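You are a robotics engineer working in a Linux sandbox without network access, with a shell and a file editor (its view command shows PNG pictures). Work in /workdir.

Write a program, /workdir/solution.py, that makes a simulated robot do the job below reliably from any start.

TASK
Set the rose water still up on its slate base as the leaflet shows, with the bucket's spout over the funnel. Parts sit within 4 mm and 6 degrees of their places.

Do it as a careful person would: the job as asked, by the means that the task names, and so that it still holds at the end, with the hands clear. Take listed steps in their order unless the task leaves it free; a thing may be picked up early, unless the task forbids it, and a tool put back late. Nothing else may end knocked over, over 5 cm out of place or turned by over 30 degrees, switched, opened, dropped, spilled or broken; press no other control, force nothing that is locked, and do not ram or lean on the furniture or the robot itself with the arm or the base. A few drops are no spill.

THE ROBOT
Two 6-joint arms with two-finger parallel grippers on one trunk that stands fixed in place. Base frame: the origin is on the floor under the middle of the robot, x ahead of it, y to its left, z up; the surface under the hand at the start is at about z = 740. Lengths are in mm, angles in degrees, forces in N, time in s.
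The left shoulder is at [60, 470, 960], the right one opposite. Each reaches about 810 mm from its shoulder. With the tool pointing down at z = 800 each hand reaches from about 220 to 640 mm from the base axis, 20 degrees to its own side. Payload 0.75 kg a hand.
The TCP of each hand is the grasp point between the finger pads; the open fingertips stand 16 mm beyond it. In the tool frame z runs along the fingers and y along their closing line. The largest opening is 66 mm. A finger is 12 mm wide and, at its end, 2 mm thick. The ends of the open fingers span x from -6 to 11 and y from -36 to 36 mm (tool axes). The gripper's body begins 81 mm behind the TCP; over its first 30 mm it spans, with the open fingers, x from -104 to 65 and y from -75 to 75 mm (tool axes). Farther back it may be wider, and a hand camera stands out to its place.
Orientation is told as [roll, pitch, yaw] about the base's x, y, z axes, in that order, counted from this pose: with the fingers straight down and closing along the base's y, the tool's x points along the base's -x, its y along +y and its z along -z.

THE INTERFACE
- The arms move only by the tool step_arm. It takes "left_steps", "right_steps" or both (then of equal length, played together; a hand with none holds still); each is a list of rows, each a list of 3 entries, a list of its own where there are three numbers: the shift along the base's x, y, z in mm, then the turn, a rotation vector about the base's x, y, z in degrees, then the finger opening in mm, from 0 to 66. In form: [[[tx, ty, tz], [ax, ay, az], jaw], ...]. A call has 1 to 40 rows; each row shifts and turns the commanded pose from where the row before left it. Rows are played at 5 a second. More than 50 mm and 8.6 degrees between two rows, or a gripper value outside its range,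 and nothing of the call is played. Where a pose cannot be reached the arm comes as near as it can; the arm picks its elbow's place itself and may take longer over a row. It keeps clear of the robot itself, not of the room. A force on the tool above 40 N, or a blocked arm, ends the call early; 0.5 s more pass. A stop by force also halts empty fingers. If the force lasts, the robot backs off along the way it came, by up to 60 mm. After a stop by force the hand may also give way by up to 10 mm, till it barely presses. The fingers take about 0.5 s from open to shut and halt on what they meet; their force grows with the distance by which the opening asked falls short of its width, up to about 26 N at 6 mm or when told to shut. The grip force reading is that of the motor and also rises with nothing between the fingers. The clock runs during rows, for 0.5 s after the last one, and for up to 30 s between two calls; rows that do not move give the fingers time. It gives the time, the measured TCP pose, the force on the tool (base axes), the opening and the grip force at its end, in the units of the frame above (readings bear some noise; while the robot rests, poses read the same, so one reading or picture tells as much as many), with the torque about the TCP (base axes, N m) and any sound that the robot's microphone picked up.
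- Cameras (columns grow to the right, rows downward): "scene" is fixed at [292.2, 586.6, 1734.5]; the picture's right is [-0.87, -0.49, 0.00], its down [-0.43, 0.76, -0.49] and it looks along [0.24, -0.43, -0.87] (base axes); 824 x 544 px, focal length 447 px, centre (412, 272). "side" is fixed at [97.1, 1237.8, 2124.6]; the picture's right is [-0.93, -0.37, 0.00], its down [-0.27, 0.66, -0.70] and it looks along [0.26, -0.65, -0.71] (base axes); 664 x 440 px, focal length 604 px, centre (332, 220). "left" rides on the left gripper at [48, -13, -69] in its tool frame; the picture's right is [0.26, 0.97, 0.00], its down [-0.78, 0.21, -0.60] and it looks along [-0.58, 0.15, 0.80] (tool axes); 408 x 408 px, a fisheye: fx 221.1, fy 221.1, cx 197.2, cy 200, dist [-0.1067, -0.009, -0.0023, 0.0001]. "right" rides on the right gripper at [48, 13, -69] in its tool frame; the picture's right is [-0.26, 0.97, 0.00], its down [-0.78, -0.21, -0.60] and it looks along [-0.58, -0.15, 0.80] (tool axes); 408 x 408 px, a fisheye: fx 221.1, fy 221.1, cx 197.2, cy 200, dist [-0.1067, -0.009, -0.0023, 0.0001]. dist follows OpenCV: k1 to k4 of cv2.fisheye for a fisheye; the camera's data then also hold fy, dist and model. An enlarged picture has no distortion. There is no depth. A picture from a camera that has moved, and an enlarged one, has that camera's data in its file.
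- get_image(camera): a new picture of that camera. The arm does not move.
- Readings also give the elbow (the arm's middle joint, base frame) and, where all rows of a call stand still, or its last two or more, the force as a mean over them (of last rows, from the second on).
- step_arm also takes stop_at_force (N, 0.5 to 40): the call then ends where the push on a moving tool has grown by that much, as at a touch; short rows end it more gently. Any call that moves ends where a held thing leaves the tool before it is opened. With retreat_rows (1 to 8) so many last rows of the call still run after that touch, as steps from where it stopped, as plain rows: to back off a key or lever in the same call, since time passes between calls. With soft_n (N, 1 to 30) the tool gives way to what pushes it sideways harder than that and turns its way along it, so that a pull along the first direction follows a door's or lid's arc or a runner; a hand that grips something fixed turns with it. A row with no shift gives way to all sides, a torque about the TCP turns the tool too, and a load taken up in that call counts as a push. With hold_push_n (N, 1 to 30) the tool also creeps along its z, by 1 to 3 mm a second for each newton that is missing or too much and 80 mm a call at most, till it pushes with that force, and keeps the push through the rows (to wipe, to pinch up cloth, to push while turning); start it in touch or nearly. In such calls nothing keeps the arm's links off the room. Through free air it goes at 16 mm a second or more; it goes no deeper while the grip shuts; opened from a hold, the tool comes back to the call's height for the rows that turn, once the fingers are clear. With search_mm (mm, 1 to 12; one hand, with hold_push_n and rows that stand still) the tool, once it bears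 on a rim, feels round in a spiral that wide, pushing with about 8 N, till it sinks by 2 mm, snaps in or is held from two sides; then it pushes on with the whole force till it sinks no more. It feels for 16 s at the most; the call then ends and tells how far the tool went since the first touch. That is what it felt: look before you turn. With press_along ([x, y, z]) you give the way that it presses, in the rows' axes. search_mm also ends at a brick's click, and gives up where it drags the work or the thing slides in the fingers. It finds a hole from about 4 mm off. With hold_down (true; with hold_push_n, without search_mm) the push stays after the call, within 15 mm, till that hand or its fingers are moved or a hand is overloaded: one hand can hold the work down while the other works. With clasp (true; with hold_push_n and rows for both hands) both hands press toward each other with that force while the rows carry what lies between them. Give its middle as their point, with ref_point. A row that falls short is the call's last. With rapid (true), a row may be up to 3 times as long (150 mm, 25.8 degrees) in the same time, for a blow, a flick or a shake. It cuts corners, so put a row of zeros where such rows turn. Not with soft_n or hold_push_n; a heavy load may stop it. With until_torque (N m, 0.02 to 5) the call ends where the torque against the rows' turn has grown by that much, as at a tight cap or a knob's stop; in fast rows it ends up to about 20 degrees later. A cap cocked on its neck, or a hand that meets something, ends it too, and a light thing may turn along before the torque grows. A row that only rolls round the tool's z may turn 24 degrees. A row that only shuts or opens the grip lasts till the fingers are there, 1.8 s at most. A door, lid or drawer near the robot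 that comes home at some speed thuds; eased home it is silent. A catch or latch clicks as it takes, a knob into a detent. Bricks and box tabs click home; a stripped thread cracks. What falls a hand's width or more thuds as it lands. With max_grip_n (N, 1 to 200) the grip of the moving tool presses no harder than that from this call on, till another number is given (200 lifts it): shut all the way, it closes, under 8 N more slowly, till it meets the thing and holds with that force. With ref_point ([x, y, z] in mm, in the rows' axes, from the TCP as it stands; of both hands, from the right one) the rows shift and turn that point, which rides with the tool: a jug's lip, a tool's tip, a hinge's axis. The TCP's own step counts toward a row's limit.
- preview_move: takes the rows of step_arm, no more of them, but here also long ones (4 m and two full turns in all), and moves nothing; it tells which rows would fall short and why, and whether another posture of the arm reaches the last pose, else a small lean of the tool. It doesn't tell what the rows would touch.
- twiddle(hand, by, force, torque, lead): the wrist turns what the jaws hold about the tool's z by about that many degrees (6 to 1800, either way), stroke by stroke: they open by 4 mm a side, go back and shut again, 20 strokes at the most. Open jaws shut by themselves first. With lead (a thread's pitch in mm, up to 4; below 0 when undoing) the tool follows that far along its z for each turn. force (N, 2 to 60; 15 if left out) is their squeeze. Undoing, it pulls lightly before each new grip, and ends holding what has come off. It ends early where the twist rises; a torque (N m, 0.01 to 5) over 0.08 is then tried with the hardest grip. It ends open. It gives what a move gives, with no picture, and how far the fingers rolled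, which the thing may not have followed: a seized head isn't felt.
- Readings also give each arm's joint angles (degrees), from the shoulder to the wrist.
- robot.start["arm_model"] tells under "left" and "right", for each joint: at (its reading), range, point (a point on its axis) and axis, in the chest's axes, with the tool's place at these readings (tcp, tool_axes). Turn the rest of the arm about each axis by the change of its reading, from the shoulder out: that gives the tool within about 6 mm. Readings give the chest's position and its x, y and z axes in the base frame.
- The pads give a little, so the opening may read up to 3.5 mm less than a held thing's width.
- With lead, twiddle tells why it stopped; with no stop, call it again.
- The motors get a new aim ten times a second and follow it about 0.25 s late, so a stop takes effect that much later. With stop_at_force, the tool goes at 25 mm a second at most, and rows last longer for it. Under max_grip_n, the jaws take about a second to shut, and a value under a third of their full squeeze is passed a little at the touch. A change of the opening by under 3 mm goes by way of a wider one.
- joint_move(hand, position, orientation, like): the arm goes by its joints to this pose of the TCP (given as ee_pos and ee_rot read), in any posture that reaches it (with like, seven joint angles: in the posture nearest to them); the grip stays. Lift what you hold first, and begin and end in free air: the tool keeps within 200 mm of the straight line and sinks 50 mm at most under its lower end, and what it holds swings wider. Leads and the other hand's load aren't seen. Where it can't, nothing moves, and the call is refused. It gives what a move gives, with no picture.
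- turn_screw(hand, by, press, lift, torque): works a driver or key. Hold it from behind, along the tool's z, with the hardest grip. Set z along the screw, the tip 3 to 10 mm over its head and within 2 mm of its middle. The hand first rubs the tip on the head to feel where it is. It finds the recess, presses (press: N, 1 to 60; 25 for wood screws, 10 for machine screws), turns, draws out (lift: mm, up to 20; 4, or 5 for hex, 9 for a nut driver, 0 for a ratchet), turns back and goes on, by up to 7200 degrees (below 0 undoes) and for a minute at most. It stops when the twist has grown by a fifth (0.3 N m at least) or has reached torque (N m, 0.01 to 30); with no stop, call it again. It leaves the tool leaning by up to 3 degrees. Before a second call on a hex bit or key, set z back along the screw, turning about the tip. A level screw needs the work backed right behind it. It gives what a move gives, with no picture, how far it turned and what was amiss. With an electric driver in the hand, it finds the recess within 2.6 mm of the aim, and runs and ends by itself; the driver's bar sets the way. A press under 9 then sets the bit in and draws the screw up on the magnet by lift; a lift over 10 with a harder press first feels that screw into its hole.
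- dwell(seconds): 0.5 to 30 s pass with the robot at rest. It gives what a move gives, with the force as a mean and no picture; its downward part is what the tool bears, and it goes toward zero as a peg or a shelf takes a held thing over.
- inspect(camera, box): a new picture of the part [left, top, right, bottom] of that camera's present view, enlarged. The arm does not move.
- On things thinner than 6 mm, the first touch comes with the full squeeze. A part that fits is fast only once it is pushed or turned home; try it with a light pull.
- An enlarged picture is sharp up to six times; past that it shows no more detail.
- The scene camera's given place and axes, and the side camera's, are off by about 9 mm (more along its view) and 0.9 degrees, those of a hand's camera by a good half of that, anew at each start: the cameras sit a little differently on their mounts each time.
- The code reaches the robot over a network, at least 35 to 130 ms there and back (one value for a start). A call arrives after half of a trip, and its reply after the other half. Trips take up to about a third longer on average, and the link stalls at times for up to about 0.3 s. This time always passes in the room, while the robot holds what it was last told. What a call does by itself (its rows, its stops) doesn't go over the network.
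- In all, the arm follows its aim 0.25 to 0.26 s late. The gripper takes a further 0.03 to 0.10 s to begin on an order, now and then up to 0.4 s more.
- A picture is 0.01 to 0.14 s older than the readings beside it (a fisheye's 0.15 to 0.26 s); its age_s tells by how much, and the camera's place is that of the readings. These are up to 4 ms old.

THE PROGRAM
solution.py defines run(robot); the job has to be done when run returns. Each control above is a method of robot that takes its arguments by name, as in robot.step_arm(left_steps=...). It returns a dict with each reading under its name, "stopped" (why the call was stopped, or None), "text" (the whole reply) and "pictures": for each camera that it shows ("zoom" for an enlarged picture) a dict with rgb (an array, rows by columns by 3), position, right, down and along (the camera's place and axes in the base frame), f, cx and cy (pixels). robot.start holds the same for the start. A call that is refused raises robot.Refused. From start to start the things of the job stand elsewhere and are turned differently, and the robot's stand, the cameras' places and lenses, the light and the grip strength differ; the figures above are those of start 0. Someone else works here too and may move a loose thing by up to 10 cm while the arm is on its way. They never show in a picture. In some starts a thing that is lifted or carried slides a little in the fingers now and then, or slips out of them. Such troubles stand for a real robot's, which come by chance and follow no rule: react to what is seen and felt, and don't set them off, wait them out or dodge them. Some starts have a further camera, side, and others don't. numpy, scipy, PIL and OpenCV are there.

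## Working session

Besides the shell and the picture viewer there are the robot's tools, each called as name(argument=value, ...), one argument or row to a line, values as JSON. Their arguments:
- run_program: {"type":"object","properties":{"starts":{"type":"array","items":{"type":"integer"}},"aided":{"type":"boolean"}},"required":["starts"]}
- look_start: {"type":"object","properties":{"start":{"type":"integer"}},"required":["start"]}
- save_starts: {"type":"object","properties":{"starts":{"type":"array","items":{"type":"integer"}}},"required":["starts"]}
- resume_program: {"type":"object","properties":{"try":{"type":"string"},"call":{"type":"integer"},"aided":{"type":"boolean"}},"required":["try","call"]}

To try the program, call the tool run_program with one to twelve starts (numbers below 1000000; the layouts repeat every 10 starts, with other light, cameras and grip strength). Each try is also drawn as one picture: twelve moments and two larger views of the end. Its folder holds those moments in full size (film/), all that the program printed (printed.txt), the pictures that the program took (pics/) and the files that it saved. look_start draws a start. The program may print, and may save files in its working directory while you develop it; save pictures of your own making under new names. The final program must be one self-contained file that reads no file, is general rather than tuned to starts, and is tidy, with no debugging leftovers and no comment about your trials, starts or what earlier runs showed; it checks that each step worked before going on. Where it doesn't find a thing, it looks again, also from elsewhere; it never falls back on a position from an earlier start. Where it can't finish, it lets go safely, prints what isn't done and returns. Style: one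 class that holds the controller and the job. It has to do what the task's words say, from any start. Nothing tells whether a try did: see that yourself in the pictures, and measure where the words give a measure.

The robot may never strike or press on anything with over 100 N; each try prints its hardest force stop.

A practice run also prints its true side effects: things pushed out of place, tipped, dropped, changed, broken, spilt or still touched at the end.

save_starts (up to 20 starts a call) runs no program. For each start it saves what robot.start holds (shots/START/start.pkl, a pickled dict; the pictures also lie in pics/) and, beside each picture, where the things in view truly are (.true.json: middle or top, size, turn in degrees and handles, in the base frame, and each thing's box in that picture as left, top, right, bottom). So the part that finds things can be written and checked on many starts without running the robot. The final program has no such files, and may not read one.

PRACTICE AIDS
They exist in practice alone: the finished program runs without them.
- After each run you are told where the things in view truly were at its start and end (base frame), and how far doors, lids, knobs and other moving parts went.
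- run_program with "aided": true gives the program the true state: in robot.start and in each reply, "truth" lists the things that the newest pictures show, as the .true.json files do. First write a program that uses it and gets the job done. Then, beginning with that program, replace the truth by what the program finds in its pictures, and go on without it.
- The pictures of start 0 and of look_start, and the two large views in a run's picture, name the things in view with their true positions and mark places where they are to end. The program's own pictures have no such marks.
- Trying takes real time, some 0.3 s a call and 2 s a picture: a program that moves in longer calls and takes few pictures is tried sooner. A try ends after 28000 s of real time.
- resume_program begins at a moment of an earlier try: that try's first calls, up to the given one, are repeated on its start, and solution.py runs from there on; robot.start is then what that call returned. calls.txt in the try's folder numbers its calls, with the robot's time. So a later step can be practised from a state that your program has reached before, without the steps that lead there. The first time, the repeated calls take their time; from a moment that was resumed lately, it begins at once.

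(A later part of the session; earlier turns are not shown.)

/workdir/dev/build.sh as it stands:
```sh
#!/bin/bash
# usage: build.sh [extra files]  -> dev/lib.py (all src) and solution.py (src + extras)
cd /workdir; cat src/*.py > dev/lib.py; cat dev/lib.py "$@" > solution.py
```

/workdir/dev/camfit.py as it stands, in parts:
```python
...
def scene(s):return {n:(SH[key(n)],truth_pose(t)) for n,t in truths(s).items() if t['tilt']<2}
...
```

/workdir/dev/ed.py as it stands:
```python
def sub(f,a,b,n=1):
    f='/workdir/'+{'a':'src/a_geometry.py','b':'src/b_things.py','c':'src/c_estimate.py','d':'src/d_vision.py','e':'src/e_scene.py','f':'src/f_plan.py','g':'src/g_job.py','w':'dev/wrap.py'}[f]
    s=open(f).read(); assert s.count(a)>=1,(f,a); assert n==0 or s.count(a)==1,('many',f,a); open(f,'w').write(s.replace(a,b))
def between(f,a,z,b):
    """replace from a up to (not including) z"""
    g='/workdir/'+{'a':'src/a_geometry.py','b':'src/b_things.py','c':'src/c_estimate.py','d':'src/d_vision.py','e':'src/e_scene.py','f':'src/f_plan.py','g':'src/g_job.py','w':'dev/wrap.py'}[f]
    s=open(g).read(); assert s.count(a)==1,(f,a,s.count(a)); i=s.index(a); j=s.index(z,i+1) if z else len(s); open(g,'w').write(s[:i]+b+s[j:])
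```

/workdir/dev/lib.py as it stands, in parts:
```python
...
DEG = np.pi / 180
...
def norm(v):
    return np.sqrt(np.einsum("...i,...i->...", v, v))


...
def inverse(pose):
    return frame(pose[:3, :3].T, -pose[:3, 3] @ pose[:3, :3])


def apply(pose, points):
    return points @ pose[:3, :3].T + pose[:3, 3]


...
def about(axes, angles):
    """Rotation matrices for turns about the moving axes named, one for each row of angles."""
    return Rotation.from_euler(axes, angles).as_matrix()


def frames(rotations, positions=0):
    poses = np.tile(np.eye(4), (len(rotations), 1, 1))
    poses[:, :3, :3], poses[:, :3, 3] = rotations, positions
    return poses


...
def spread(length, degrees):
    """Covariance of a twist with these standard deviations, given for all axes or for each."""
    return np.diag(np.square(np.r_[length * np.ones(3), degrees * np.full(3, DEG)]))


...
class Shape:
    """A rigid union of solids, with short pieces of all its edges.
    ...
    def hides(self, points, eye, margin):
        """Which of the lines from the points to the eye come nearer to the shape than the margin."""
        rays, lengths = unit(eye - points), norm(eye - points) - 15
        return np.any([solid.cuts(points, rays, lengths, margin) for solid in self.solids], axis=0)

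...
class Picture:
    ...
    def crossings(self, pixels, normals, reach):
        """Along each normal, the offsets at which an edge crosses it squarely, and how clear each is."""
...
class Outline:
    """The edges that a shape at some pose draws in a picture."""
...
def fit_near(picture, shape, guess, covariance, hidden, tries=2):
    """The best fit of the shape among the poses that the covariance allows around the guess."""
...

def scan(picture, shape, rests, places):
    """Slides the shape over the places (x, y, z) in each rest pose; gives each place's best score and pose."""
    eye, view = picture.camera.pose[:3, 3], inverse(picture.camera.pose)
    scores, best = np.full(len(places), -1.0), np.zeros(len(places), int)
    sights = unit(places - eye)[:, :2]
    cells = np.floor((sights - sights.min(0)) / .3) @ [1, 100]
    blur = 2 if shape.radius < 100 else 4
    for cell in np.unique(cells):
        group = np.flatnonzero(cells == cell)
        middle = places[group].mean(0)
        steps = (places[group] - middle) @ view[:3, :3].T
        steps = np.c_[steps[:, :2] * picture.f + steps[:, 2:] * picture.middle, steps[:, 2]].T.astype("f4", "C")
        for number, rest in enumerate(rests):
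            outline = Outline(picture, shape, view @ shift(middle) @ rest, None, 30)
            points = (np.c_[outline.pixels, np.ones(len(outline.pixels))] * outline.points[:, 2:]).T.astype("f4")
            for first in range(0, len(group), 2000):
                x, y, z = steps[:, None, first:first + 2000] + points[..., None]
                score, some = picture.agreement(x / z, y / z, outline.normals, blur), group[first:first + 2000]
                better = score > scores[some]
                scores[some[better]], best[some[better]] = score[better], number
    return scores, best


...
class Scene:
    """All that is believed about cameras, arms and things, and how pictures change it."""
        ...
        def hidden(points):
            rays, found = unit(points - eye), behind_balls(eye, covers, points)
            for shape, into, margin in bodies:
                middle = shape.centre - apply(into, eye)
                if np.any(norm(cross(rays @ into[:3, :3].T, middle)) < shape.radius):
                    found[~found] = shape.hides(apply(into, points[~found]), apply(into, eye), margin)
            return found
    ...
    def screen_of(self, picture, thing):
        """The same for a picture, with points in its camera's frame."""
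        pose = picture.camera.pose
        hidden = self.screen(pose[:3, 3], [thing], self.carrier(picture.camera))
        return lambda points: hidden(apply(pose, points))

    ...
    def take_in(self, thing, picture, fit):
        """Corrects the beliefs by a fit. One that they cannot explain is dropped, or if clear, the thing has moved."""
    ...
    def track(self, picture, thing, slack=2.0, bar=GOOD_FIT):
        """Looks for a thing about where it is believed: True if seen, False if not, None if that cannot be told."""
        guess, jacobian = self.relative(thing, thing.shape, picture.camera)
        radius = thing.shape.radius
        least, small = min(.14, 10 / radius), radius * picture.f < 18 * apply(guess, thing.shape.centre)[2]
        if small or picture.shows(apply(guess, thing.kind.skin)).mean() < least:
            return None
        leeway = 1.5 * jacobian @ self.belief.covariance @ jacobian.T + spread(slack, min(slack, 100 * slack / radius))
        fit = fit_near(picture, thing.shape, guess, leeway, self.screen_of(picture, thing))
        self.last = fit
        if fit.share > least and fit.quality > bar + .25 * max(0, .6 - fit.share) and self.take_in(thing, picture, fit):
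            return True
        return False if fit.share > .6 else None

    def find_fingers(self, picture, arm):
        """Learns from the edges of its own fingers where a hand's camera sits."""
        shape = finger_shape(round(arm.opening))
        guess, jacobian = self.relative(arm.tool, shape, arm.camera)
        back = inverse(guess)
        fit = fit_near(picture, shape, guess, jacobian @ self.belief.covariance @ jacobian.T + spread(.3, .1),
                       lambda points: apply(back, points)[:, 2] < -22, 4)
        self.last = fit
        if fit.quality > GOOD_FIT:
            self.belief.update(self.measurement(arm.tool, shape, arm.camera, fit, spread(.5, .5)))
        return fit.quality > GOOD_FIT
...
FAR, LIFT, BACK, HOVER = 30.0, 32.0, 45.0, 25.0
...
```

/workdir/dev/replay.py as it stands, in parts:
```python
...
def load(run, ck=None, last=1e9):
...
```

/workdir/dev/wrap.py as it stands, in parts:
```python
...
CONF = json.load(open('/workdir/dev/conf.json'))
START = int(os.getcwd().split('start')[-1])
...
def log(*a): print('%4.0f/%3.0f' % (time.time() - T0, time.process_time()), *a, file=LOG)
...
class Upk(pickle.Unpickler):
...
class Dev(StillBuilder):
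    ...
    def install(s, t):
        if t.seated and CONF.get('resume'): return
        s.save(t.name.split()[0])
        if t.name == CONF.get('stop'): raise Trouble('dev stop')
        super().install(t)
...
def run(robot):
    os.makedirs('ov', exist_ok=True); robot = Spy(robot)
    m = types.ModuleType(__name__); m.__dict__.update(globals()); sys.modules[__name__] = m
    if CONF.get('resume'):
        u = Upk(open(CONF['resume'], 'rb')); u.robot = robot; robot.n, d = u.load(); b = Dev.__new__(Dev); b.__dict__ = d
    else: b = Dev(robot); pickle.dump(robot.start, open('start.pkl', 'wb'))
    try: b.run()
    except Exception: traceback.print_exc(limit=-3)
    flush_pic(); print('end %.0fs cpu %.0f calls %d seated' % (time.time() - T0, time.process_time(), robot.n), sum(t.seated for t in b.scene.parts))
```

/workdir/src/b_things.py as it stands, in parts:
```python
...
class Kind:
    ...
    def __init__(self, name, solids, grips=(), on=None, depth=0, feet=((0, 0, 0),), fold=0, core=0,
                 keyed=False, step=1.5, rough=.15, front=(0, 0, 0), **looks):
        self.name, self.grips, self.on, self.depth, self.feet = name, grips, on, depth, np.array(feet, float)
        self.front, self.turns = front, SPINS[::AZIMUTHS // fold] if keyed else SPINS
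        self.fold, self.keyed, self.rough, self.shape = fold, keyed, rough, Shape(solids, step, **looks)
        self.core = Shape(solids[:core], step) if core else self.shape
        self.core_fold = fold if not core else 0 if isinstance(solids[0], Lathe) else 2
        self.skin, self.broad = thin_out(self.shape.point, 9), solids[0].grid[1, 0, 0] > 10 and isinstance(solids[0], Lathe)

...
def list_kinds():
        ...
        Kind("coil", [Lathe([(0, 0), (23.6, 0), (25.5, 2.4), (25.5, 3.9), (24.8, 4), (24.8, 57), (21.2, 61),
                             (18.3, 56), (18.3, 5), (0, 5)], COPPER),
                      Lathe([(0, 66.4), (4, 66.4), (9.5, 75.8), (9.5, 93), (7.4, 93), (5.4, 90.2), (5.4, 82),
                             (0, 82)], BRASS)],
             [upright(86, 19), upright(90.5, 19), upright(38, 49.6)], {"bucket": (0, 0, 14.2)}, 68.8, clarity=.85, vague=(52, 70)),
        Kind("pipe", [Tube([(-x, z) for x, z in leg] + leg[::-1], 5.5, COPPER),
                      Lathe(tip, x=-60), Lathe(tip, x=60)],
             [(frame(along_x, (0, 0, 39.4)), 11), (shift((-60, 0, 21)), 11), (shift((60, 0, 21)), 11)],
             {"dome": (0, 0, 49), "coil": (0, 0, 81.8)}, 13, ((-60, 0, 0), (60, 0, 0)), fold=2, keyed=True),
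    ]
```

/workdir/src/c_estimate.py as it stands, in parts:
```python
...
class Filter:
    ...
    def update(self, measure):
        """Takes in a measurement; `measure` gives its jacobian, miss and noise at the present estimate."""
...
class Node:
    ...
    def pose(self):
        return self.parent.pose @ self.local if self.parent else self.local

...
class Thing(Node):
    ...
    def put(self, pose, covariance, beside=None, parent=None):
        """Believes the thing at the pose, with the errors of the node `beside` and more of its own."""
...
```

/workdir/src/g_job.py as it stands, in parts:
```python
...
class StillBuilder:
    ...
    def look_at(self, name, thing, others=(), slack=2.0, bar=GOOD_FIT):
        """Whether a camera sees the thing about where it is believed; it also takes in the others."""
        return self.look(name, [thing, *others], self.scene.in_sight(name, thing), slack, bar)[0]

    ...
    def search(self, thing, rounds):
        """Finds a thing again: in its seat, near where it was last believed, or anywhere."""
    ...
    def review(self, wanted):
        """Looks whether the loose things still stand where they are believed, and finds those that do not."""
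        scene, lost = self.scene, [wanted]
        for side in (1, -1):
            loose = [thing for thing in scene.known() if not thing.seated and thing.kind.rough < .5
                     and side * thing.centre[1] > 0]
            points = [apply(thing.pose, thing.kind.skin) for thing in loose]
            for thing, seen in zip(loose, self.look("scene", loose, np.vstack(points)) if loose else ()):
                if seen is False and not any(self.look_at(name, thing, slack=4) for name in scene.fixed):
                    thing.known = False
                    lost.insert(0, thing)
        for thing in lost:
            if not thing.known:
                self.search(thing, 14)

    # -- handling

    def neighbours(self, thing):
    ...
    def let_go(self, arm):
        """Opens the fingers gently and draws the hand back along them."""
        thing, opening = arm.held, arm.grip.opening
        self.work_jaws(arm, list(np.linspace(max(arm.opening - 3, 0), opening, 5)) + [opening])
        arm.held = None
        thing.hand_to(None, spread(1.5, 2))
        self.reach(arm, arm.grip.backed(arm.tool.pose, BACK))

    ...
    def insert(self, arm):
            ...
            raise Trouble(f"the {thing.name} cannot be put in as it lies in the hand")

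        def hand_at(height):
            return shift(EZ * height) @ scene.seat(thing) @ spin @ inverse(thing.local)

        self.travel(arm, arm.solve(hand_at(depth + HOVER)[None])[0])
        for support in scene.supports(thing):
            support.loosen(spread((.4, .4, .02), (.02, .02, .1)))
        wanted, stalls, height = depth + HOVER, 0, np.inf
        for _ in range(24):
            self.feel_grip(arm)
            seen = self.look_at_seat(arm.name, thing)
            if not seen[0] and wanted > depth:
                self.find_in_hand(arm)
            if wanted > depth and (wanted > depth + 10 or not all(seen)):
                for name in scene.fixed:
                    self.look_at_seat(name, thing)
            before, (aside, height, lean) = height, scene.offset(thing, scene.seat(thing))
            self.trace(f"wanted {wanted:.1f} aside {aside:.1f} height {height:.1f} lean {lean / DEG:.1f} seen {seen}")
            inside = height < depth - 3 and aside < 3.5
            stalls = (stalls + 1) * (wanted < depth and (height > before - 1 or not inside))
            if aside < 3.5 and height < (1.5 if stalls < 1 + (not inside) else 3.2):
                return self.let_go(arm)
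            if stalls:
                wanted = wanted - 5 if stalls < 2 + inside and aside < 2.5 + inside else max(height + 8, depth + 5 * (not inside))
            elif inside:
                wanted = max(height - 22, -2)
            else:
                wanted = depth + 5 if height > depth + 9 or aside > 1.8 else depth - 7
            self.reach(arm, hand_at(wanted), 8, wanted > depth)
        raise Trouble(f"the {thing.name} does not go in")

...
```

```bash
cd /workdir/dev; export OMP_NUM_THREADS=1 OPENBLAS_NUM_THREADS=1; python - <<'E'
from ed import *
sub('g','wanted, stalls, height = depth + HOVER, 0, np.inf','wanted, height = depth + HOVER, np.inf')
between('g','            stalls = (stalls + 1)','            else:\n                wanted = depth + 5 if height > depth + 9','''            if aside < 3.5 and height < (3.2 if wanted < -5 else 1.5):
                return self.let_go(arm)
            if wanted < depth and (height > before - 1 or not inside):
                wanted = wanted - 5 if height - wanted < 11 and aside < 2.5 + inside else depth + 5
            elif inside:
                wanted = max(height - 22, min(wanted, 2) - 4)
''')
sub('b','''        self.core_fold = fold if not core''','''        self.detail = Shape(solids[core:], step) if core and keyed else None
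        self.core_fold = fold if not core''')
E
./build.sh dev/wrap.py
cat > t_sp.py <<'E'
from replay import *
import time
run=sys.argv[1]; m,b,r=load(run,'bucket'); globals().update({k:v for k,v in m.__dict__.items() if not k.startswith('__') and k not in('run','load')})
TURNS=frames(about('Z',np.arange(0,360,3)[:,None]*DEG))
def spin_scores(picture,kind,pose,hidden):
    scores=[]
    for turned in pose@TURNS:
        back=inverse(turned)
        outline=Outline(picture,kind.detail,turned,lambda p:kind.core.hides(apply(back,p),back[:3,3],-.3),30)
        if len(outline.points)<4: scores.append(0); continue
        width=np.hypot(1,.8*outline.scale.mean())
        offsets,clear=picture.crossings(outline.pixels,outline.normals,2.5*width)
        met=np.max(clear*np.exp(-.5*(offsets/width)**2),1)
        size=np.ptp(outline.pixels/outline.scale.mean(),axis=0)
        scores.append(norm(size)/45*outline.share*np.sum((met-.35)*~hidden(outline.points))/len(met))
    return np.array(scores)
_t=Scene.track
def tr(s,pic,t,*a):
    ok=_t(s,pic,t,*a)
    if ok and t.name=='bucket':
        t0=time.time(); sc=spin_scores(pic,t.kind,inverse(pic.camera.pose)@t.pose,s.screen_of(pic,t)); k=np.argmax(sc); far=np.abs((np.arange(120)-k+60)%120-60)>4
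        print(f'{pic.tag[5:7]}:{(k*3+180)%360-180} {sc[k]:.2f}/{sc[far].max():.2f}',end='; ')
    return ok
Scene.track=tr
for a in b.scene.arms: a.bias=a.sag_bias
b.scene.things['bucket'].kind.detail
try: b.install(b.scene.things['bucket'])
except (Diverged,Trouble): pass
print()
E
(for s in 50 52 54; do python t_sp.py 013_start$s; done) > /tmp/o1 2>&1 & (for s in 53 55 57; do python t_sp.py 013_start$s; done) > /tmp/o2 2>&1 & sleep 200; cat /tmp/o1 /tmp/o2
```

```text
sc:9 0.01/0.00; ri:0 0.42/0.00; ri:0 0.31/0.00; ri:0 0.25/0.00; ri:0 0.25/0.00; sc:-18 0.01/0.00; si:3 0.33/-0.01; ri:0 0.24/0.00; ri:0 0.24/0.00; ri:0 0.23/0.00; ri:0 0.23/0.01; ri:0 0.35/0.00; sc:-153 0.01/0.00; si:0 0.33/0.00; 
ri:0 0.40/0.00; ri:0 0.32/0.00; ri:0 0.31/0.00; ri:0 0.29/0.03; ri:0 0.31/0.00; ri:0 0.22/0.01; sc:3 0.31/0.01; le:0 0.50/0.00; le:0 0.38/0.00; le:0 0.35/0.00; le:0 0.28/0.00; sc:0 0.32/0.01; si:102 0.04/0.00; le:0 0.25/0.05; le:0 0.27/0.08; le:0 0.29/0.04; le:0 0.29/0.06; le:0 0.34/0.09; sc:0 0.32/0.01; si:33 0.02/0.00; 
sc:111 0.22/0.00; ri:51 0.00/0.00; ri:111 0.00/0.00; ri:24 0.00/0.00; ri:24 0.00/0.00; sc:111 0.31/0.00; si:108 0.02/-0.00; ri:21 0.00/0.00; sc:105 0.35/0.00; si:117 0.00/0.00; ri:21 0.00/0.00; ri:21 0.00/0.00; ri:30 0.00/0.00; sc:99 0.35/0.00; si:96 0.02/0.00; sc:99 0.37/0.00; sc:99 0.38/0.00; si:111 0.00/0.00; ri:51 0.00/0.00; ri:36 0.00/0.00; ri:30 0.00/0.00; ri:27 0.00/0.00; sc:93 0.46/0.00; si:90 0.03/0.00; ri:30 0.00/0.00; ri:30 0.00/0.00; ri:177 0.01/0.00; sc:93 0.37/0.06; si:90 0.02/0.00; 
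sc:0 0.33/0.00; ri:0 0.16/0.00; ri:0 0.24/0.01; ri:0 0.30/0.00; ri:0 0.31/0.00; sc:0 0.46/0.01; si:0 0.45/0.00; ri:0 0.31/0.00; ri:0 0.31/0.00; sc:0 0.46/0.01; si:0 0.44/0.02; ri:0 0.31/0.00; ri:0 0.29/0.00; ri:0 0.33/0.00; ri:0 0.31/0.00; ri:0 0.36/0.00; sc:0 0.44/0.05; si:0 0.43/0.02; 
sc:-108 0.01/0.00; ri:0 0.45/0.00; ri:0 0.46/0.00; ri:0 0.42/0.00; ri:0 0.43/0.00; sc:0 0.11/0.03; si:0 0.51/0.02; ri:0 0.44/0.00; ri:0 0.44/0.00; ri:0 0.44/0.00; ri:0 0.53/0.00; sc:0 0.07/0.01; si:0 0.48/0.02; 
```

```bash
cd /workdir/dev; export OMP_NUM_THREADS=1 OPENBLAS_NUM_THREADS=1; python - <<'E'
from ed import *
sub('d','''def scan(picture, shape, rests, places):''','''def detail_seen(picture, kind, pose, hidden):
    """How much of a thing's detail, such as a spout, is seen at a pose, less how much of it is missed."""
    back = inverse(pose)
    outline = Outline(picture, kind.detail, pose, lambda points: kind.core.hides(apply(back, points), back[:3, 3], -.3), 30)
    if len(outline.points) < 4:
        return 0
    scale = outline.scale.mean()
    width, size = np.hypot(1, .8 * scale), norm(np.ptp(outline.pixels, axis=0)) / scale / (2 * kind.detail.radius)
    offsets, clear = picture.crossings(outline.pixels, outline.normals, 2.5 * width)
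    met = np.max(clear * np.exp(-.5 * (offsets / width) ** 2), 1)
    return size * outline.share * np.mean((met - .35) * ~hidden(outline.points))


def scan(picture, shape, rests, places):''')
sub('e','''        fit = fit_near(picture, thing.shape, guess, leeway, self.screen_of(picture, thing))
        self.last = fit
        if fit.share > least and fit.quality > bar + .25 * max(0, .6 - fit.share) and self.take_in(thing, picture, fit):
            return True
        return False if fit.share > .6 else None
''','''        fit = fit_near(picture, thing.shape, guess, leeway, self.screen_of(picture, thing))
        self.last = fit
        if fit.share > least and fit.quality > bar + .25 * max(0, .6 - fit.share) and self.take_in(thing, picture, fit):
            if thing.kind.detail:
                self.check_turn(picture, thing, fit.pose)
            return True
        return False if fit.share > .6 else None

    def check_turn(self, picture, thing, pose):
        """Turns a thing about its axis if its detail is seen elsewhere than it is believed."""
        hidden, spins = self.screen_of(picture, thing), frames(about("Z", np.arange(0, 360, 3)[:, None] * DEG))
        if detail_seen(picture, thing.kind, pose, hidden) < .08:
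            scores = [detail_seen(picture, thing.kind, turned, hidden) for turned in pose @ spins]
            if max(scores) > .16:
                thing.put(thing.pose @ spins[np.argmax(scores)], spread(2, 3), picture.camera, thing.parent)
''')
sub('g','''        for thing in lost:
            if not thing.known:
                self.search(thing, 14)
''','''        for thing in lost:
            if not thing.known:
                self.search(thing, 14)
        for name in scene.fixed if wanted.known and wanted.kind.keyed else ():
            self.look_at(name, wanted)
''')
sub('w',"b = Dev.__new__(Dev); b.__dict__ = d\n","b = Dev.__new__(Dev); b.__dict__ = d\n        for a in b.scene.arms: a.bias = getattr(a, 'bias', np.zeros(6))\n")
sub('w',"    if CONF.get('resume'):\n        u = Upk(open(CONF['resume'], 'rb'))","    if CONF.get('resume'):\n        u = Upk(open(CONF['resume'] if isinstance(CONF['resume'], str) else CONF['resume'][str(START)], 'rb'))")
E
./build.sh dev/wrap.py; echo '{"resume":"/workdir/runs/013_start50/ck_coil.pkl"}' > conf.json; grep -n "" ../runs/013_start50/calls.txt | sed -n '374,377p' | cut -c1-120
```

```text
374:374 663.6 s inspect
375:375 664.3 s inspect
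376:376 665.5 s inspect
377:377 673.6 s step_arm
```

resume_program(
  try="013_start50",
  call=375,
)

```text
start 50: the program ran to its end; ended at 795 s after 66 calls; force stops 0; side effects: none; picture: runs/014_start50/film.png
truly, at the start (base frame, mm): slate still base middle [510.0, -20.0, 757.0], turned -90.0 degrees; spirit burner middle [366.0, 314.0, 761.0], turned 114.0 degrees; brass wick holder middle [391.0, 88.0, 753.0], turned 150.0 degrees; black pot stand middle [506.0, 487.0, 768.0], turned 179.0 degrees; copper pot middle [527.0, 209.0, 788.0], turned -71.0 degrees; sieve plate middle [625.0, 261.0, 760.0], turned -4.0 degrees; copper column middle [446.0, 367.0, 785.0], turned -76.0 degrees; rose petal basket middle [604.0, 353.0, 778.0], turned 134.0 degrees; onion dome middle [635.0, 62.0, 771.0], turned -4.0 degrees; rose water bottle middle [579.0, -359.0, 795.0], turned 155.0 degrees; drip funnel middle [618.0, -244.0, 770.0], turned -120.0 degrees; wooden pillar middle [616.0, -510.0, 808.0], turned -138.0 degrees; cooling bucket middle [498.0, -234.0, 790.0], turned 25.0 degrees; cooling coil middle [678.0, -70.0, 786.0], turned 141.0 degrees; arched steam pipe middle [472.0, -403.0, 773.0], turned 102.0 degrees; boiler parts board middle [471.0, 294.0, 748.0], turned -90.0 degrees
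truly, at the end (base frame, mm): slate still base middle [510.0, -20.0, 757.0], turned -90.0 degrees; spirit burner middle [509.0, 72.0, 770.0], turned 129.0 degrees; brass wick holder middle [509.0, 72.0, 784.0], turned 155.0 degrees; black pot stand middle [510.0, 72.0, 786.0], turned 143.0 degrees; copper pot middle [509.0, 72.0, 841.0], turned -90.0 degrees; sieve plate middle [510.0, 72.0, 877.0], turned -26.0 degrees; copper column middle [510.0, 73.0, 904.0], turned -111.0 degrees; rose petal basket middle [510.0, 72.0, 923.0], turned 105.0 degrees; onion dome middle [510.0, 73.0, 959.0], turned 27.0 degrees; rose water bottle middle [510.0, -121.0, 804.0], turned -179.0 degrees; drip funnel middle [510.0, -120.0, 851.0], turned -109.0 degrees; wooden pillar middle [510.0, -48.0, 826.0], turned -87.0 degrees; cooling bucket middle [511.0, -71.0, 924.0], turned -89.0 degrees; cooling coil middle [511.0, -47.0, 943.0], turned 139.0 degrees; arched steam pipe middle [510.0, 13.0, 1002.0], turned -89.0 degrees
end 1056s cpu 37 calls 441 seated 14
```

```bash
cd /workdir; cat > dev/ev.sh <<'E'
#!/bin/bash
# ev.sh run from to [n]
grep ">>" /workdir/runs/$1/log.txt | sed -n "/CHECKPOINT $2/,/CHECKPOINT $3/p" | sed 's/^[^>]*>> //; s/wanted /w/; s/ aside / a/; s/ height / h/; s/ lean / l/; s/ seen \[True, True\(, True\)\?\]//; s/ seen//; s/  */ /g; s/True/T/g; s/None/?/g; s/False/F/g' | head -${4:-100} | tr '\n' ';' | cut -c1-${W:-2600}; echo
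E
chmod +x dev/ev.sh; dev/ev.sh 014_start50 coil zz; ls runs/014_start50
```

```text
CHECKPOINT coil call 375;PICK coil right width 19 tilt 45 cost 0.0 at [674.5 -68.7 786.5] q [ 29.5 67.3 31.6 20. 39. -29. ];in hand: shift [-0.2 0.1 -1.9] turn [ 0.3 -1. -0.3] width 18.4;w93.8 a0.8 h90.9 l0.8 [T, ?];w73.8 a2.3 h71.7 l0.3;w73.8 a2.0 h77.2 l0.3;w73.8 a0.9 h73.9 l0.2;w61.8 a0.3 h59.4 l0.1;w37.4 a0.8 h37.2 l0.2;w15.2 a0.9 h14.9 l0.1;w-2.0 a1.1 h0.1 l0.2;check a0.6 h-0.3 l0.1;CHECKPOINT pipe call 408;PICK pipe right width 11 tilt -60 cost 0.0 at [ 467.9 -403. 771.9] q [ 21.2 48.3 76. -25.1 89.1 98. ];in hand: shift [ 0.9 -0.1 -2.7] turn [-1.3 1.7 1.2] width 11.0;w38.0 a2.1 h36.7 l0.6 [T, T, ?];w18.0 a1.6 h14.6 l0.4 [T, T, ?];w6.0 a0.9 h5.5 l0.3 [T, T, ?];w-2.0 a1.7 h2.5 l0.8 [T, T, ?];w-6.0 a2.7 h2.9 l1.5 [T, T, ?];check a1.0 h1.5 l1.5;

calls.txt
ck_coil.pkl
ck_pipe.pkl
film
film.png
log.txt
ov
pics
printed.txt
rec.pkl
solution.py
```

View /workdir/runs/014_start50/film.png

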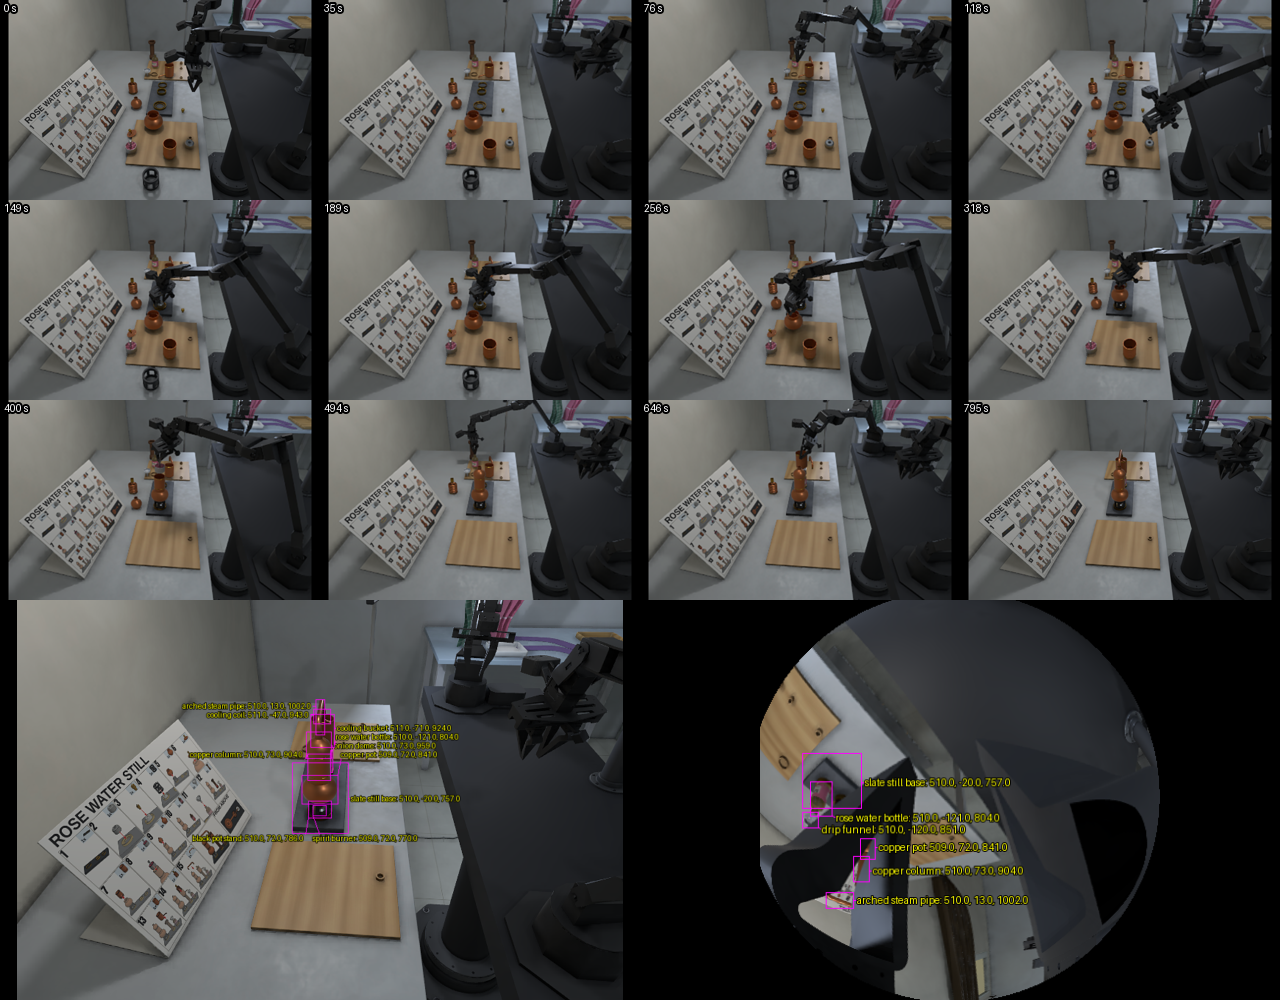

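```bash
cd /workdir; tail -12 runs/014_start50/log.txt | cut -c1-170; ls runs/014_start50/ov | tail -5; python - <<'E'
import cv2,glob,numpy as np
f=sorted(glob.glob('/workdir/runs/014_start50/ov/*'))[-3:-1]
ims=[cv2.imread(x) for x in f]; h=640
cv2.imwrite('/workdir/view/a.png',np.hstack([cv2.resize(i,(int(i.shape[1]*h/i.shape[0]),h),interpolation=cv2.INTER_CUBIC) for i in ims]))
E
```

```text
1017/ 32   0433_right  | pipe + q0.68 s0.39 x10 d0.1 | dome + q0.83 s0.21 x5 d0.0 | slate ? q0.43 s0.09 | burner ? q0.00 s0.00 | stand ? q0.39 s0.13 | pot + q0.79 s0.41 x
1017/ 32 >> wanted -2.0 aside 1.7 height 2.5 lean 0.8 seen [True, True, None]
1025/ 32 #434 r rows 6 pos [ 508.1   14.5 1025.8] F [-0.3 -0.2  7.7] w 11.0  
1027/ 33   0435_right  | pipe + q0.69 s0.39 x20 d0.0 | dome + q0.84 s0.23 x8 d0.0 | slate ? q0.51 s0.06 | burner ? q0.00 s0.00 | stand ? q0.37 s0.11 | pot + q0.77 s0.40 x
1027/ 33 >> wanted -6.0 aside 2.7 height 2.9 lean 1.5 seen [True, True, None]
1037/ 33 #436 r rows 6 pos [ 507.8   14.2 1025.3] F [-0.1 -0.6  0.2] w 26.8  
1039/ 33 #437 r rows 10 pos [ 487.9  -12.1 1057.6] F [5.8 6.5 2. ] w 26.8  
1045/ 35   0438_right  | pipe + q0.73 s0.74 x9 d3.6 | dome + q0.67 s0.43 x2 d0.0 | coil + q0.59 s0.29 x2 d0.1 | slate + q0.61 s0.10 x8 d0.0 | burner ? q0.00 s0.00 | stand
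1050/ 36   0439_scene  | pipe + q0.72 s0.82 x31 d5.5 | dome + q0.60 s0.68 x0 d0.0 | coil ? q0.67 s0.14 | column ? q0.60 s0.08 | basket ? q0.00 s0.00 | bottle + q0.76 s0.1
1051/ 37   0440_side  | pipe + q0.49 s0.91 x14 d4.7 | dome + q0.73 s0.68 x0 d0.0 | coil + q0.66 s0.25 x1 d0.0 | pot ? q0.83 s0.04 | sieve ? q0.00 s0.00 | column ? q0.76 s
1051/ 37 >> check aside 1.0 height 1.5 lean 1.5 seen [True, True, True]
1056/ 37 #441 r rows 23 pos [ 114.3 -216.6 1038.2] F [2.3 4.4 1.3] w 26.8  
0433_right.jpg
0435_right.jpg
0438_right.jpg
0439_scene.jpg
0440_side.jpg
```

View /workdir/view/a.png

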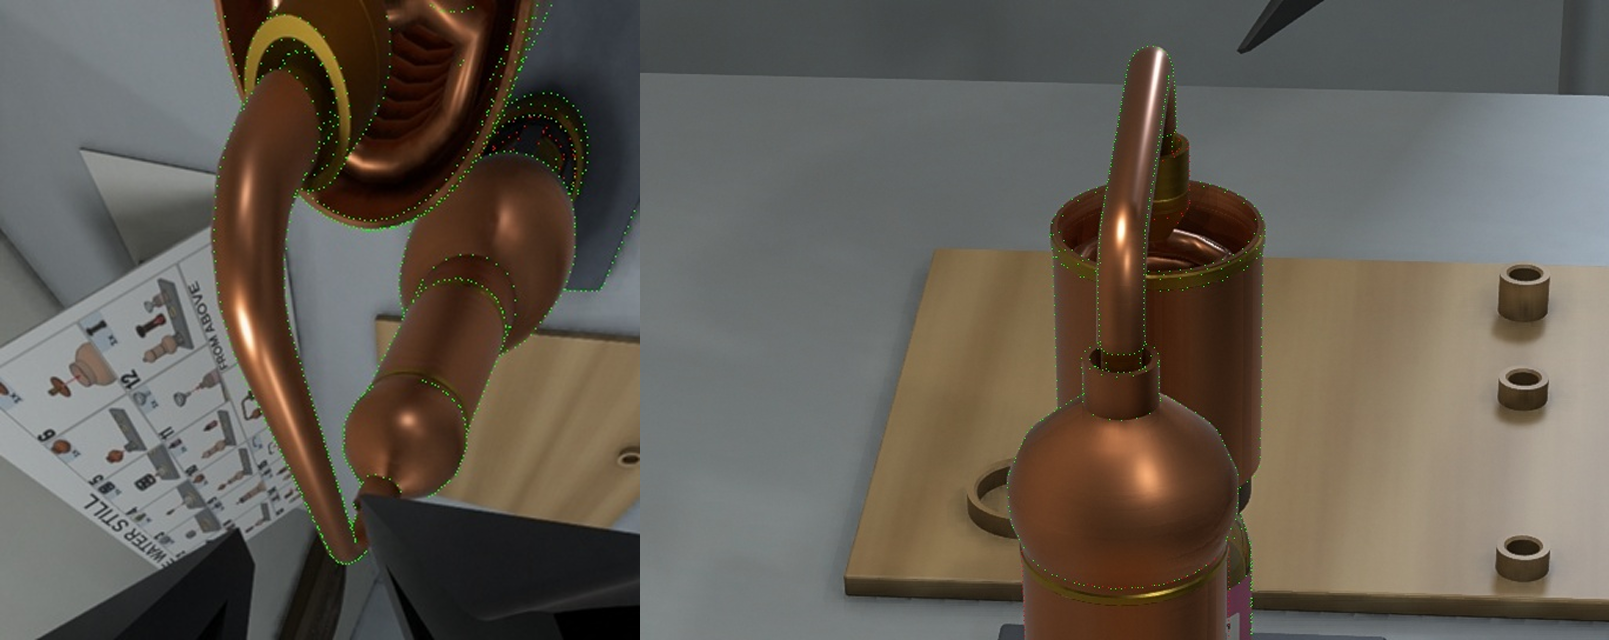

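```bash
cd /workdir/dev; python - <<'E'
import json,glob
for s in (0,7,2): print([ (x['centre'],x['size'],x['tilt']) for f in glob.glob(f'/workdir/shots/{s}/pics/*scene.true.json') for x in json.load(open(f))['things'] if 'pipe' in x['name']])
from ed import *
sub('b','{"dome": (0, 0, 49), "coil": (0, 0, 81.8)}, 13,','{"dome": (0, 0, 51), "coil": (0, 0, 82.5)}, 11.5,')
E
echo '{}' > conf.json; ./build.sh dev/wrap.py
```

```text
[([472.0, -403.0, 773.0], [134.0, 12.0, 47.0], 0)]
[([420.0, -275.0, 768.0], [134.0, 12.0, 47.0], 4)]
[([367.0, -2.0, 764.0], [134.0, 12.0, 47.0], 0)]
```

run_program(
  starts=[61,62,64,66,68,69],
)

```text
start 61: the program ran to its end; ended at 546 s after 276 calls; force stops 0; side effects: none; picture: runs/015_start61/film.png
truly, at the start (base frame, mm): slate still base middle [653.0, -107.0, 757.0], turned -6.0 degrees; spirit burner middle [505.0, 17.0, 752.0], turned 65.0 degrees; brass wick holder middle [355.0, 283.0, 762.0], turned 48.0 degrees; black pot stand middle [362.0, 435.0, 768.0], turned 126.0 degrees; copper pot middle [388.0, 2.0, 779.0], turned -19.0 degrees; sieve plate middle [453.0, 230.0, 762.0], turned -90.0 degrees; copper column middle [498.0, 460.0, 766.0], turned -1.0 degrees; rose petal basket middle [622.0, 62.0, 769.0], turned -111.0 degrees; onion dome middle [690.0, 349.0, 764.0], turned 112.0 degrees; rose water bottle middle [410.0, -359.0, 795.0], turned 128.0 degrees; drip funnel middle [703.0, -313.0, 761.0], turned 69.0 degrees; wooden pillar middle [772.0, -396.0, 808.0], turned -139.0 degrees; cooling bucket middle [522.0, -327.0, 790.0], turned -21.0 degrees; cooling coil middle [317.0, -374.0, 786.0], turned 104.0 degrees; arched steam pipe middle [417.0, -492.0, 768.0], turned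 129.0 degrees; cooler parts board middle [490.0, -385.0, 752.0], turned -90.0 degrees
truly, at the end (base frame, mm): slate still base middle [653.0, -107.0, 757.0], turned -6.0 degrees; spirit burner middle [562.0, -98.0, 770.0], turned 34.0 degrees; brass wick holder middle [562.0, -98.0, 784.0], turned -19.0 degrees; black pot stand middle [562.0, -99.0, 786.0], turned -22.0 degrees; copper pot middle [562.0, -98.0, 841.0], turned -46.0 degrees; sieve plate middle [562.0, -98.0, 877.0], turned -28.0 degrees; copper column middle [562.0, -98.0, 904.0], turned -161.0 degrees; rose petal basket middle [562.0, -99.0, 923.0], turned -132.0 degrees; onion dome middle [690.0, 349.0, 764.0], turned 112.0 degrees; rose water bottle middle [410.0, -359.0, 795.0], turned 128.0 degrees; drip funnel middle [703.0, -313.0, 761.0], turned 69.0 degrees; wooden pillar middle [772.0, -396.0, 808.0], turned -139.0 degrees; cooling bucket middle [522.0, -327.0, 790.0], turned -21.0 degrees; cooling coil middle [317.0, -374.0, 786.0], turned 104.0 degrees; arched steam pipe middle [417.0, -492.0, 768.0], turned 129.0 degrees
survey 170s cpu 34 []
the left arm did not get where it was sent
the dome is not in its place
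end 1077s cpu 243 calls 276 seated 7

start 62: the program ran to its end; ended at 1635 s after 884 calls; force stops 0; side effects: none; picture: runs/015_start62/film.png
truly, at the start (base frame, mm): slate still base middle [537.0, -17.0, 757.0], turned 85.0 degrees; spirit burner middle [355.0, -149.0, 752.0], turned 59.0 degrees; brass wick holder middle [607.0, 277.0, 753.0], turned -34.0 degrees; black pot stand middle [284.0, 412.0, 773.0], turned 30.0 degrees; copper pot middle [425.0, 230.0, 788.0], turned -90.0 degrees; sieve plate middle [306.0, 120.0, 753.0], turned -49.0 degrees; copper column middle [581.0, 459.0, 776.0], turned 148.0 degrees; rose petal basket middle [379.0, 436.0, 774.0], turned -164.0 degrees; onion dome middle [639.0, 208.0, 769.0], turned -76.0 degrees; rose water bottle middle [433.0, -340.0, 795.0], turned 12.0 degrees; drip funnel middle [304.0, -291.0, 770.0], turned -115.0 degrees; wooden pillar middle [579.0, -393.0, 817.0], turned 150.0 degrees; cooling bucket middle [313.0, -529.0, 764.0], turned -172.0 degrees; cooling coil middle [567.0, -511.0, 786.0], turned 112.0 degrees; arched steam pipe middle [367.0, -2.0, 764.0], turned -144.0 degrees; cooler parts board middle [444.0, -323.0, 752.0], turned -90.0 degrees
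truly, at the end (base frame, mm): slate still base middle [537.0, -17.0, 757.0], turned 85.0 degrees; spirit burner middle [528.0, -108.0, 770.0], turned 41.0 degrees; brass wick holder middle [528.0, -108.0, 784.0], turned -108.0 degrees; black pot stand middle [529.0, -109.0, 786.0], turned 152.0 degrees; copper pot middle [529.0, -110.0, 841.0], turned -26.0 degrees; sieve plate middle [529.0, -109.0, 877.0], turned -85.0 degrees; copper column middle [529.0, -110.0, 904.0], turned 157.0 degrees; rose petal basket middle [529.0, -111.0, 923.0], turned 24.0 degrees; onion dome middle [529.0, -110.0, 959.0], turned -68.0 degrees; rose water bottle middle [546.0, 83.0, 804.0], turned -72.0 degrees; drip funnel middle [546.0, 83.0, 851.0], turned 76.0 degrees; wooden pillar middle [540.0, 11.0, 826.0], turned 49.0 degrees; cooling bucket middle [543.0, 33.0, 924.0], turned 83.0 degrees; cooling coil middle [540.0, 10.0, 943.0], turned 98.0 degrees; arched steam pipe middle [360.0, -12.0, 746.0], turned 176.0 degrees; cooler parts board middle [444.0, -323.0, 752.0], turned -90.0 degrees
survey 257s cpu 79 []
the pipe does not go in
the pipe does not go in
the pipe does not go in
the pipe does not go in
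the pipe is not in its place
end 3631s cpu 484 calls 884 seated 13

start 64: the program ran to its end; ended at 749 s after 373 calls; force stops 0; side effects: none; picture: runs/015_start64/film.png
truly, at the start (base frame, mm): slate still base middle [510.0, -70.0, 757.0], turned -90.0 degrees; spirit burner middle [663.0, -89.0, 752.0], turned -23.0 degrees; brass wick holder middle [428.0, 112.0, 753.0], turned -100.0 degrees; black pot stand middle [331.0, 305.0, 774.0], turned -36.0 degrees; copper pot middle [504.0, 261.0, 788.0], turned 27.0 degrees; sieve plate middle [383.0, 60.0, 753.0], turned -9.0 degrees; copper column middle [493.0, 365.0, 785.0], turned 81.0 degrees; rose petal basket middle [375.0, 459.0, 769.0], turned -95.0 degrees; onion dome middle [617.0, 267.0, 780.0], turned -41.0 degrees; rose water bottle middle [453.0, -265.0, 795.0], turned -62.0 degrees; drip funnel middle [471.0, -381.0, 770.0], turned -116.0 degrees; wooden pillar middle [624.0, -596.0, 764.0], turned -1.0 degrees; cooling bucket middle [712.0, -288.0, 764.0], turned 70.0 degrees; cooling coil middle [349.0, -34.0, 786.0], turned 91.0 degrees; arched steam pipe middle [406.0, -108.0, 764.0], turned -98.0 degrees; boiler parts board middle [490.0, 245.0, 748.0], turned -90.0 degrees
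truly, at the end (base frame, mm): slate still base middle [510.0, -70.0, 757.0], turned -90.0 degrees; spirit burner middle [510.0, 23.0, 770.0], turned 16.0 degrees; brass wick holder middle [510.0, 22.0, 784.0], turned 131.0 degrees; black pot stand middle [511.0, 22.0, 786.0], turned 96.0 degrees; copper pot middle [511.0, 22.0, 841.0], turned -12.0 degrees; sieve plate middle [511.0, 21.0, 877.0], turned 36.0 degrees; copper column middle [512.0, 21.0, 904.0], turned 76.0 degrees; rose petal basket middle [512.0, 22.0, 923.0], turned -6.0 degrees; onion dome middle [512.0, 21.0, 959.0], turned -63.0 degrees; rose water bottle middle [511.0, -170.0, 804.0], turned -58.0 degrees; drip funnel middle [510.0, -170.0, 851.0], turned -94.0 degrees; wooden pillar middle [510.0, -98.0, 826.0], turned -33.0 degrees; cooling bucket middle [712.0, -288.0, 764.0], turned 70.0 degrees; cooling coil middle [349.0, -34.0, 786.0], turned 91.0 degrees; arched steam pipe middle [406.0, -108.0, 764.0], turned -98.0 degrees
survey 214s cpu 55 []
the right arm was stopped: stopped in row 1 (right hand): the held thing left the tool; the commanded pose is now the measured one
the bucket is not in its place
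end 1596s cpu 422 calls 373 seated 11

start 66: the program ran to its end; ended at 101 s after 50 calls; force stops 0; side effects: none; picture: runs/015_start66/film.png
truly, at the start (base frame, mm): slate still base middle [583.0, -78.0, 757.0], turned 173.0 degrees; spirit burner middle [555.0, 208.0, 761.0], turned 158.0 degrees; brass wick holder middle [310.0, 66.0, 753.0], turned 124.0 degrees; black pot stand middle [479.0, 487.0, 768.0], turned 60.0 degrees; copper pot middle [524.0, 353.0, 788.0], turned -73.0 degrees; sieve plate middle [307.0, 482.0, 753.0], turned 29.0 degrees; copper column middle [503.0, 52.0, 776.0], turned -11.0 degrees; rose petal basket middle [329.0, 335.0, 778.0], turned 13.0 degrees; onion dome middle [580.0, 61.0, 771.0], turned -3.0 degrees; rose water bottle middle [333.0, -113.0, 786.0], turned -47.0 degrees; drip funnel middle [306.0, -458.0, 753.0], turned 108.0 degrees; wooden pillar middle [637.0, -265.0, 808.0], turned -57.0 degrees; cooling bucket middle [443.0, -217.0, 790.0], turned -2.0 degrees; cooling coil middle [665.0, -375.0, 786.0], turned 80.0 degrees; arched steam pipe middle [318.0, -317.0, 768.0], turned -37.0 degrees; boiler parts board middle [440.0, 295.0, 748.0], turned -90.0 degrees
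truly, at the end (base frame, mm): slate still base middle [583.0, -78.0, 757.0], turned 173.0 degrees; spirit burner middle [555.0, 208.0, 761.0], turned 158.0 degrees; brass wick holder middle [310.0, 66.0, 753.0], turned 124.0 degrees; black pot stand middle [479.0, 487.0, 768.0], turned 60.0 degrees; copper pot middle [524.0, 353.0, 788.0], turned -73.0 degrees; sieve plate middle [307.0, 482.0, 753.0], turned 29.0 degrees; copper column middle [503.0, 52.0, 776.0], turned -11.0 degrees; rose petal basket middle [329.0, 335.0, 778.0], turned 13.0 degrees; onion dome middle [580.0, 61.0, 771.0], turned -3.0 degrees; rose water bottle middle [333.0, -113.0, 786.0], turned -47.0 degrees; drip funnel middle [306.0, -458.0, 753.0], turned 108.0 degrees; wooden pillar middle [637.0, -265.0, 808.0], turned -57.0 degrees; cooling bucket middle [443.0, -217.0, 790.0], turned -2.0 degrees; cooling coil middle [665.0, -375.0, 786.0], turned 80.0 degrees; arched steam pipe middle [318.0, -317.0, 768.0], turned -37.0 degrees; boiler parts board middle [440.0, 295.0, 748.0], turned -90.0 degrees
survey 169s cpu 33 []
the burner is not in its place
end 182s cpu 36 calls 50 seated 0

start 68: the program ran to its end; ended at 1121 s after 551 calls; force stops 0; side effects: none; picture: runs/015_start68/film.png
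truly, at the start (base frame, mm): slate still base middle [641.0, 129.0, 757.0], turned -1.0 degrees; spirit burner middle [358.0, 401.0, 761.0], turned -105.0 degrees; brass wick holder middle [671.0, 393.0, 753.0], turned 1.0 degrees; black pot stand middle [328.0, 523.0, 774.0], turned -117.0 degrees; copper pot middle [318.0, 292.0, 782.0], turned 0.0 degrees; sieve plate middle [392.0, 189.0, 753.0], turned 133.0 degrees; copper column middle [476.0, 417.0, 785.0], turned -18.0 degrees; rose petal basket middle [490.0, 266.0, 769.0], turned -169.0 degrees; onion dome middle [464.0, 576.0, 780.0], turned -156.0 degrees; rose water bottle middle [478.0, -393.0, 786.0], turned -13.0 degrees; drip funnel middle [501.0, -271.0, 770.0], turned -156.0 degrees; wooden pillar middle [702.0, -389.0, 808.0], turned 33.0 degrees; cooling bucket middle [616.0, -105.0, 790.0], turned 51.0 degrees; cooling coil middle [634.0, 10.0, 786.0], turned -145.0 degrees; arched steam pipe middle [411.0, -133.0, 773.0], turned -23.0 degrees; boiler parts board middle [492.0, 456.0, 748.0], turned -87.0 degrees
truly, at the end (base frame, mm): slate still base middle [641.0, 129.0, 757.0], turned -1.0 degrees; spirit burner middle [548.0, 131.0, 770.0], turned -71.0 degrees; brass wick holder middle [549.0, 131.0, 784.0], turned -21.0 degrees; black pot stand middle [548.0, 131.0, 786.0], turned 141.0 degrees; copper pot middle [548.0, 131.0, 841.0], turned -160.0 degrees; sieve plate middle [548.0, 130.0, 877.0], turned 134.0 degrees; copper column middle [549.0, 130.0, 904.0], turned -49.0 degrees; rose petal basket middle [549.0, 129.0, 923.0], turned -154.0 degrees; onion dome middle [549.0, 130.0, 959.0], turned -68.0 degrees; rose water bottle middle [741.0, 127.0, 804.0], turned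 -15.0 degrees; drip funnel middle [742.0, 127.0, 851.0], turned -54.0 degrees; wooden pillar middle [669.0, 128.0, 826.0], turned -14.0 degrees; cooling bucket middle [692.0, 127.0, 924.0], turned -3.0 degrees; cooling coil middle [669.0, 127.0, 943.0], turned -146.0 degrees; arched steam pipe middle [609.0, 128.0, 1002.0], turned -1.0 degrees
survey 188s cpu 44 ['stand [ 2.1 -9.8  6.3] t28/14']
end 2059s cpu 230 calls 551 seated 14

start 69: the program ran to its end; ended at 815 s after 443 calls; force stops 0; side effects: none; picture: runs/015_start69/film.png
truly, at the start (base frame, mm): slate still base middle [460.0, -20.0, 757.0], turned -90.0 degrees; spirit burner middle [299.0, 0.0, 752.0], turned -125.0 degrees; brass wick holder middle [289.0, 480.0, 753.0], turned 126.0 degrees; black pot stand middle [355.0, 416.0, 777.0], turned -115.0 degrees; copper pot middle [626.0, -25.0, 779.0], turned -74.0 degrees; sieve plate middle [519.0, 433.0, 759.0], turned 156.0 degrees; copper column middle [590.0, 113.0, 776.0], turned -43.0 degrees; rose petal basket middle [534.0, 271.0, 778.0], turned -40.0 degrees; onion dome middle [341.0, 98.0, 771.0], turned 73.0 degrees; rose water bottle middle [638.0, -128.0, 786.0], turned 100.0 degrees; drip funnel middle [291.0, -484.0, 761.0], turned 19.0 degrees; wooden pillar middle [427.0, -514.0, 808.0], turned -14.0 degrees; cooling bucket middle [546.0, -295.0, 790.0], turned 73.0 degrees; cooling coil middle [331.0, -125.0, 786.0], turned -10.0 degrees; arched steam pipe middle [330.0, -335.0, 768.0], turned 19.0 degrees; boiler parts board middle [440.0, 295.0, 748.0], turned -90.0 degrees
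truly, at the end (base frame, mm): slate still base middle [460.0, -20.0, 757.0], turned -90.0 degrees; spirit burner middle [461.0, 71.0, 770.0], turned -110.0 degrees; brass wick holder middle [461.0, 71.0, 784.0], turned 77.0 degrees; black pot stand middle [459.0, 73.0, 786.0], turned -158.0 degrees; copper pot middle [460.0, 73.0, 841.0], turned -58.0 degrees; sieve plate middle [460.0, 72.0, 877.0], turned 118.0 degrees; copper column middle [460.0, 73.0, 904.0], turned -41.0 degrees; rose petal basket middle [460.0, 73.0, 923.0], turned -58.0 degrees; onion dome middle [460.0, 72.0, 959.0], turned 88.0 degrees; rose water bottle middle [461.0, -120.0, 804.0], turned 117.0 degrees; drip funnel middle [461.0, -120.0, 851.0], turned 58.0 degrees; wooden pillar middle [460.0, -48.0, 826.0], turned 45.0 degrees; cooling bucket middle [460.0, -71.0, 924.0], turned -90.0 degrees; cooling coil middle [460.0, -48.0, 943.0], turned 3.0 degrees; arched steam pipe middle [460.0, 12.0, 1002.0], turned -90.0 degrees; cooler parts board middle [440.0, -335.0, 752.0], turned -90.0 degrees
survey 199s cpu 44 []
the sieve is not where it was
end 1616s cpu 207 calls 443 seated 14
```

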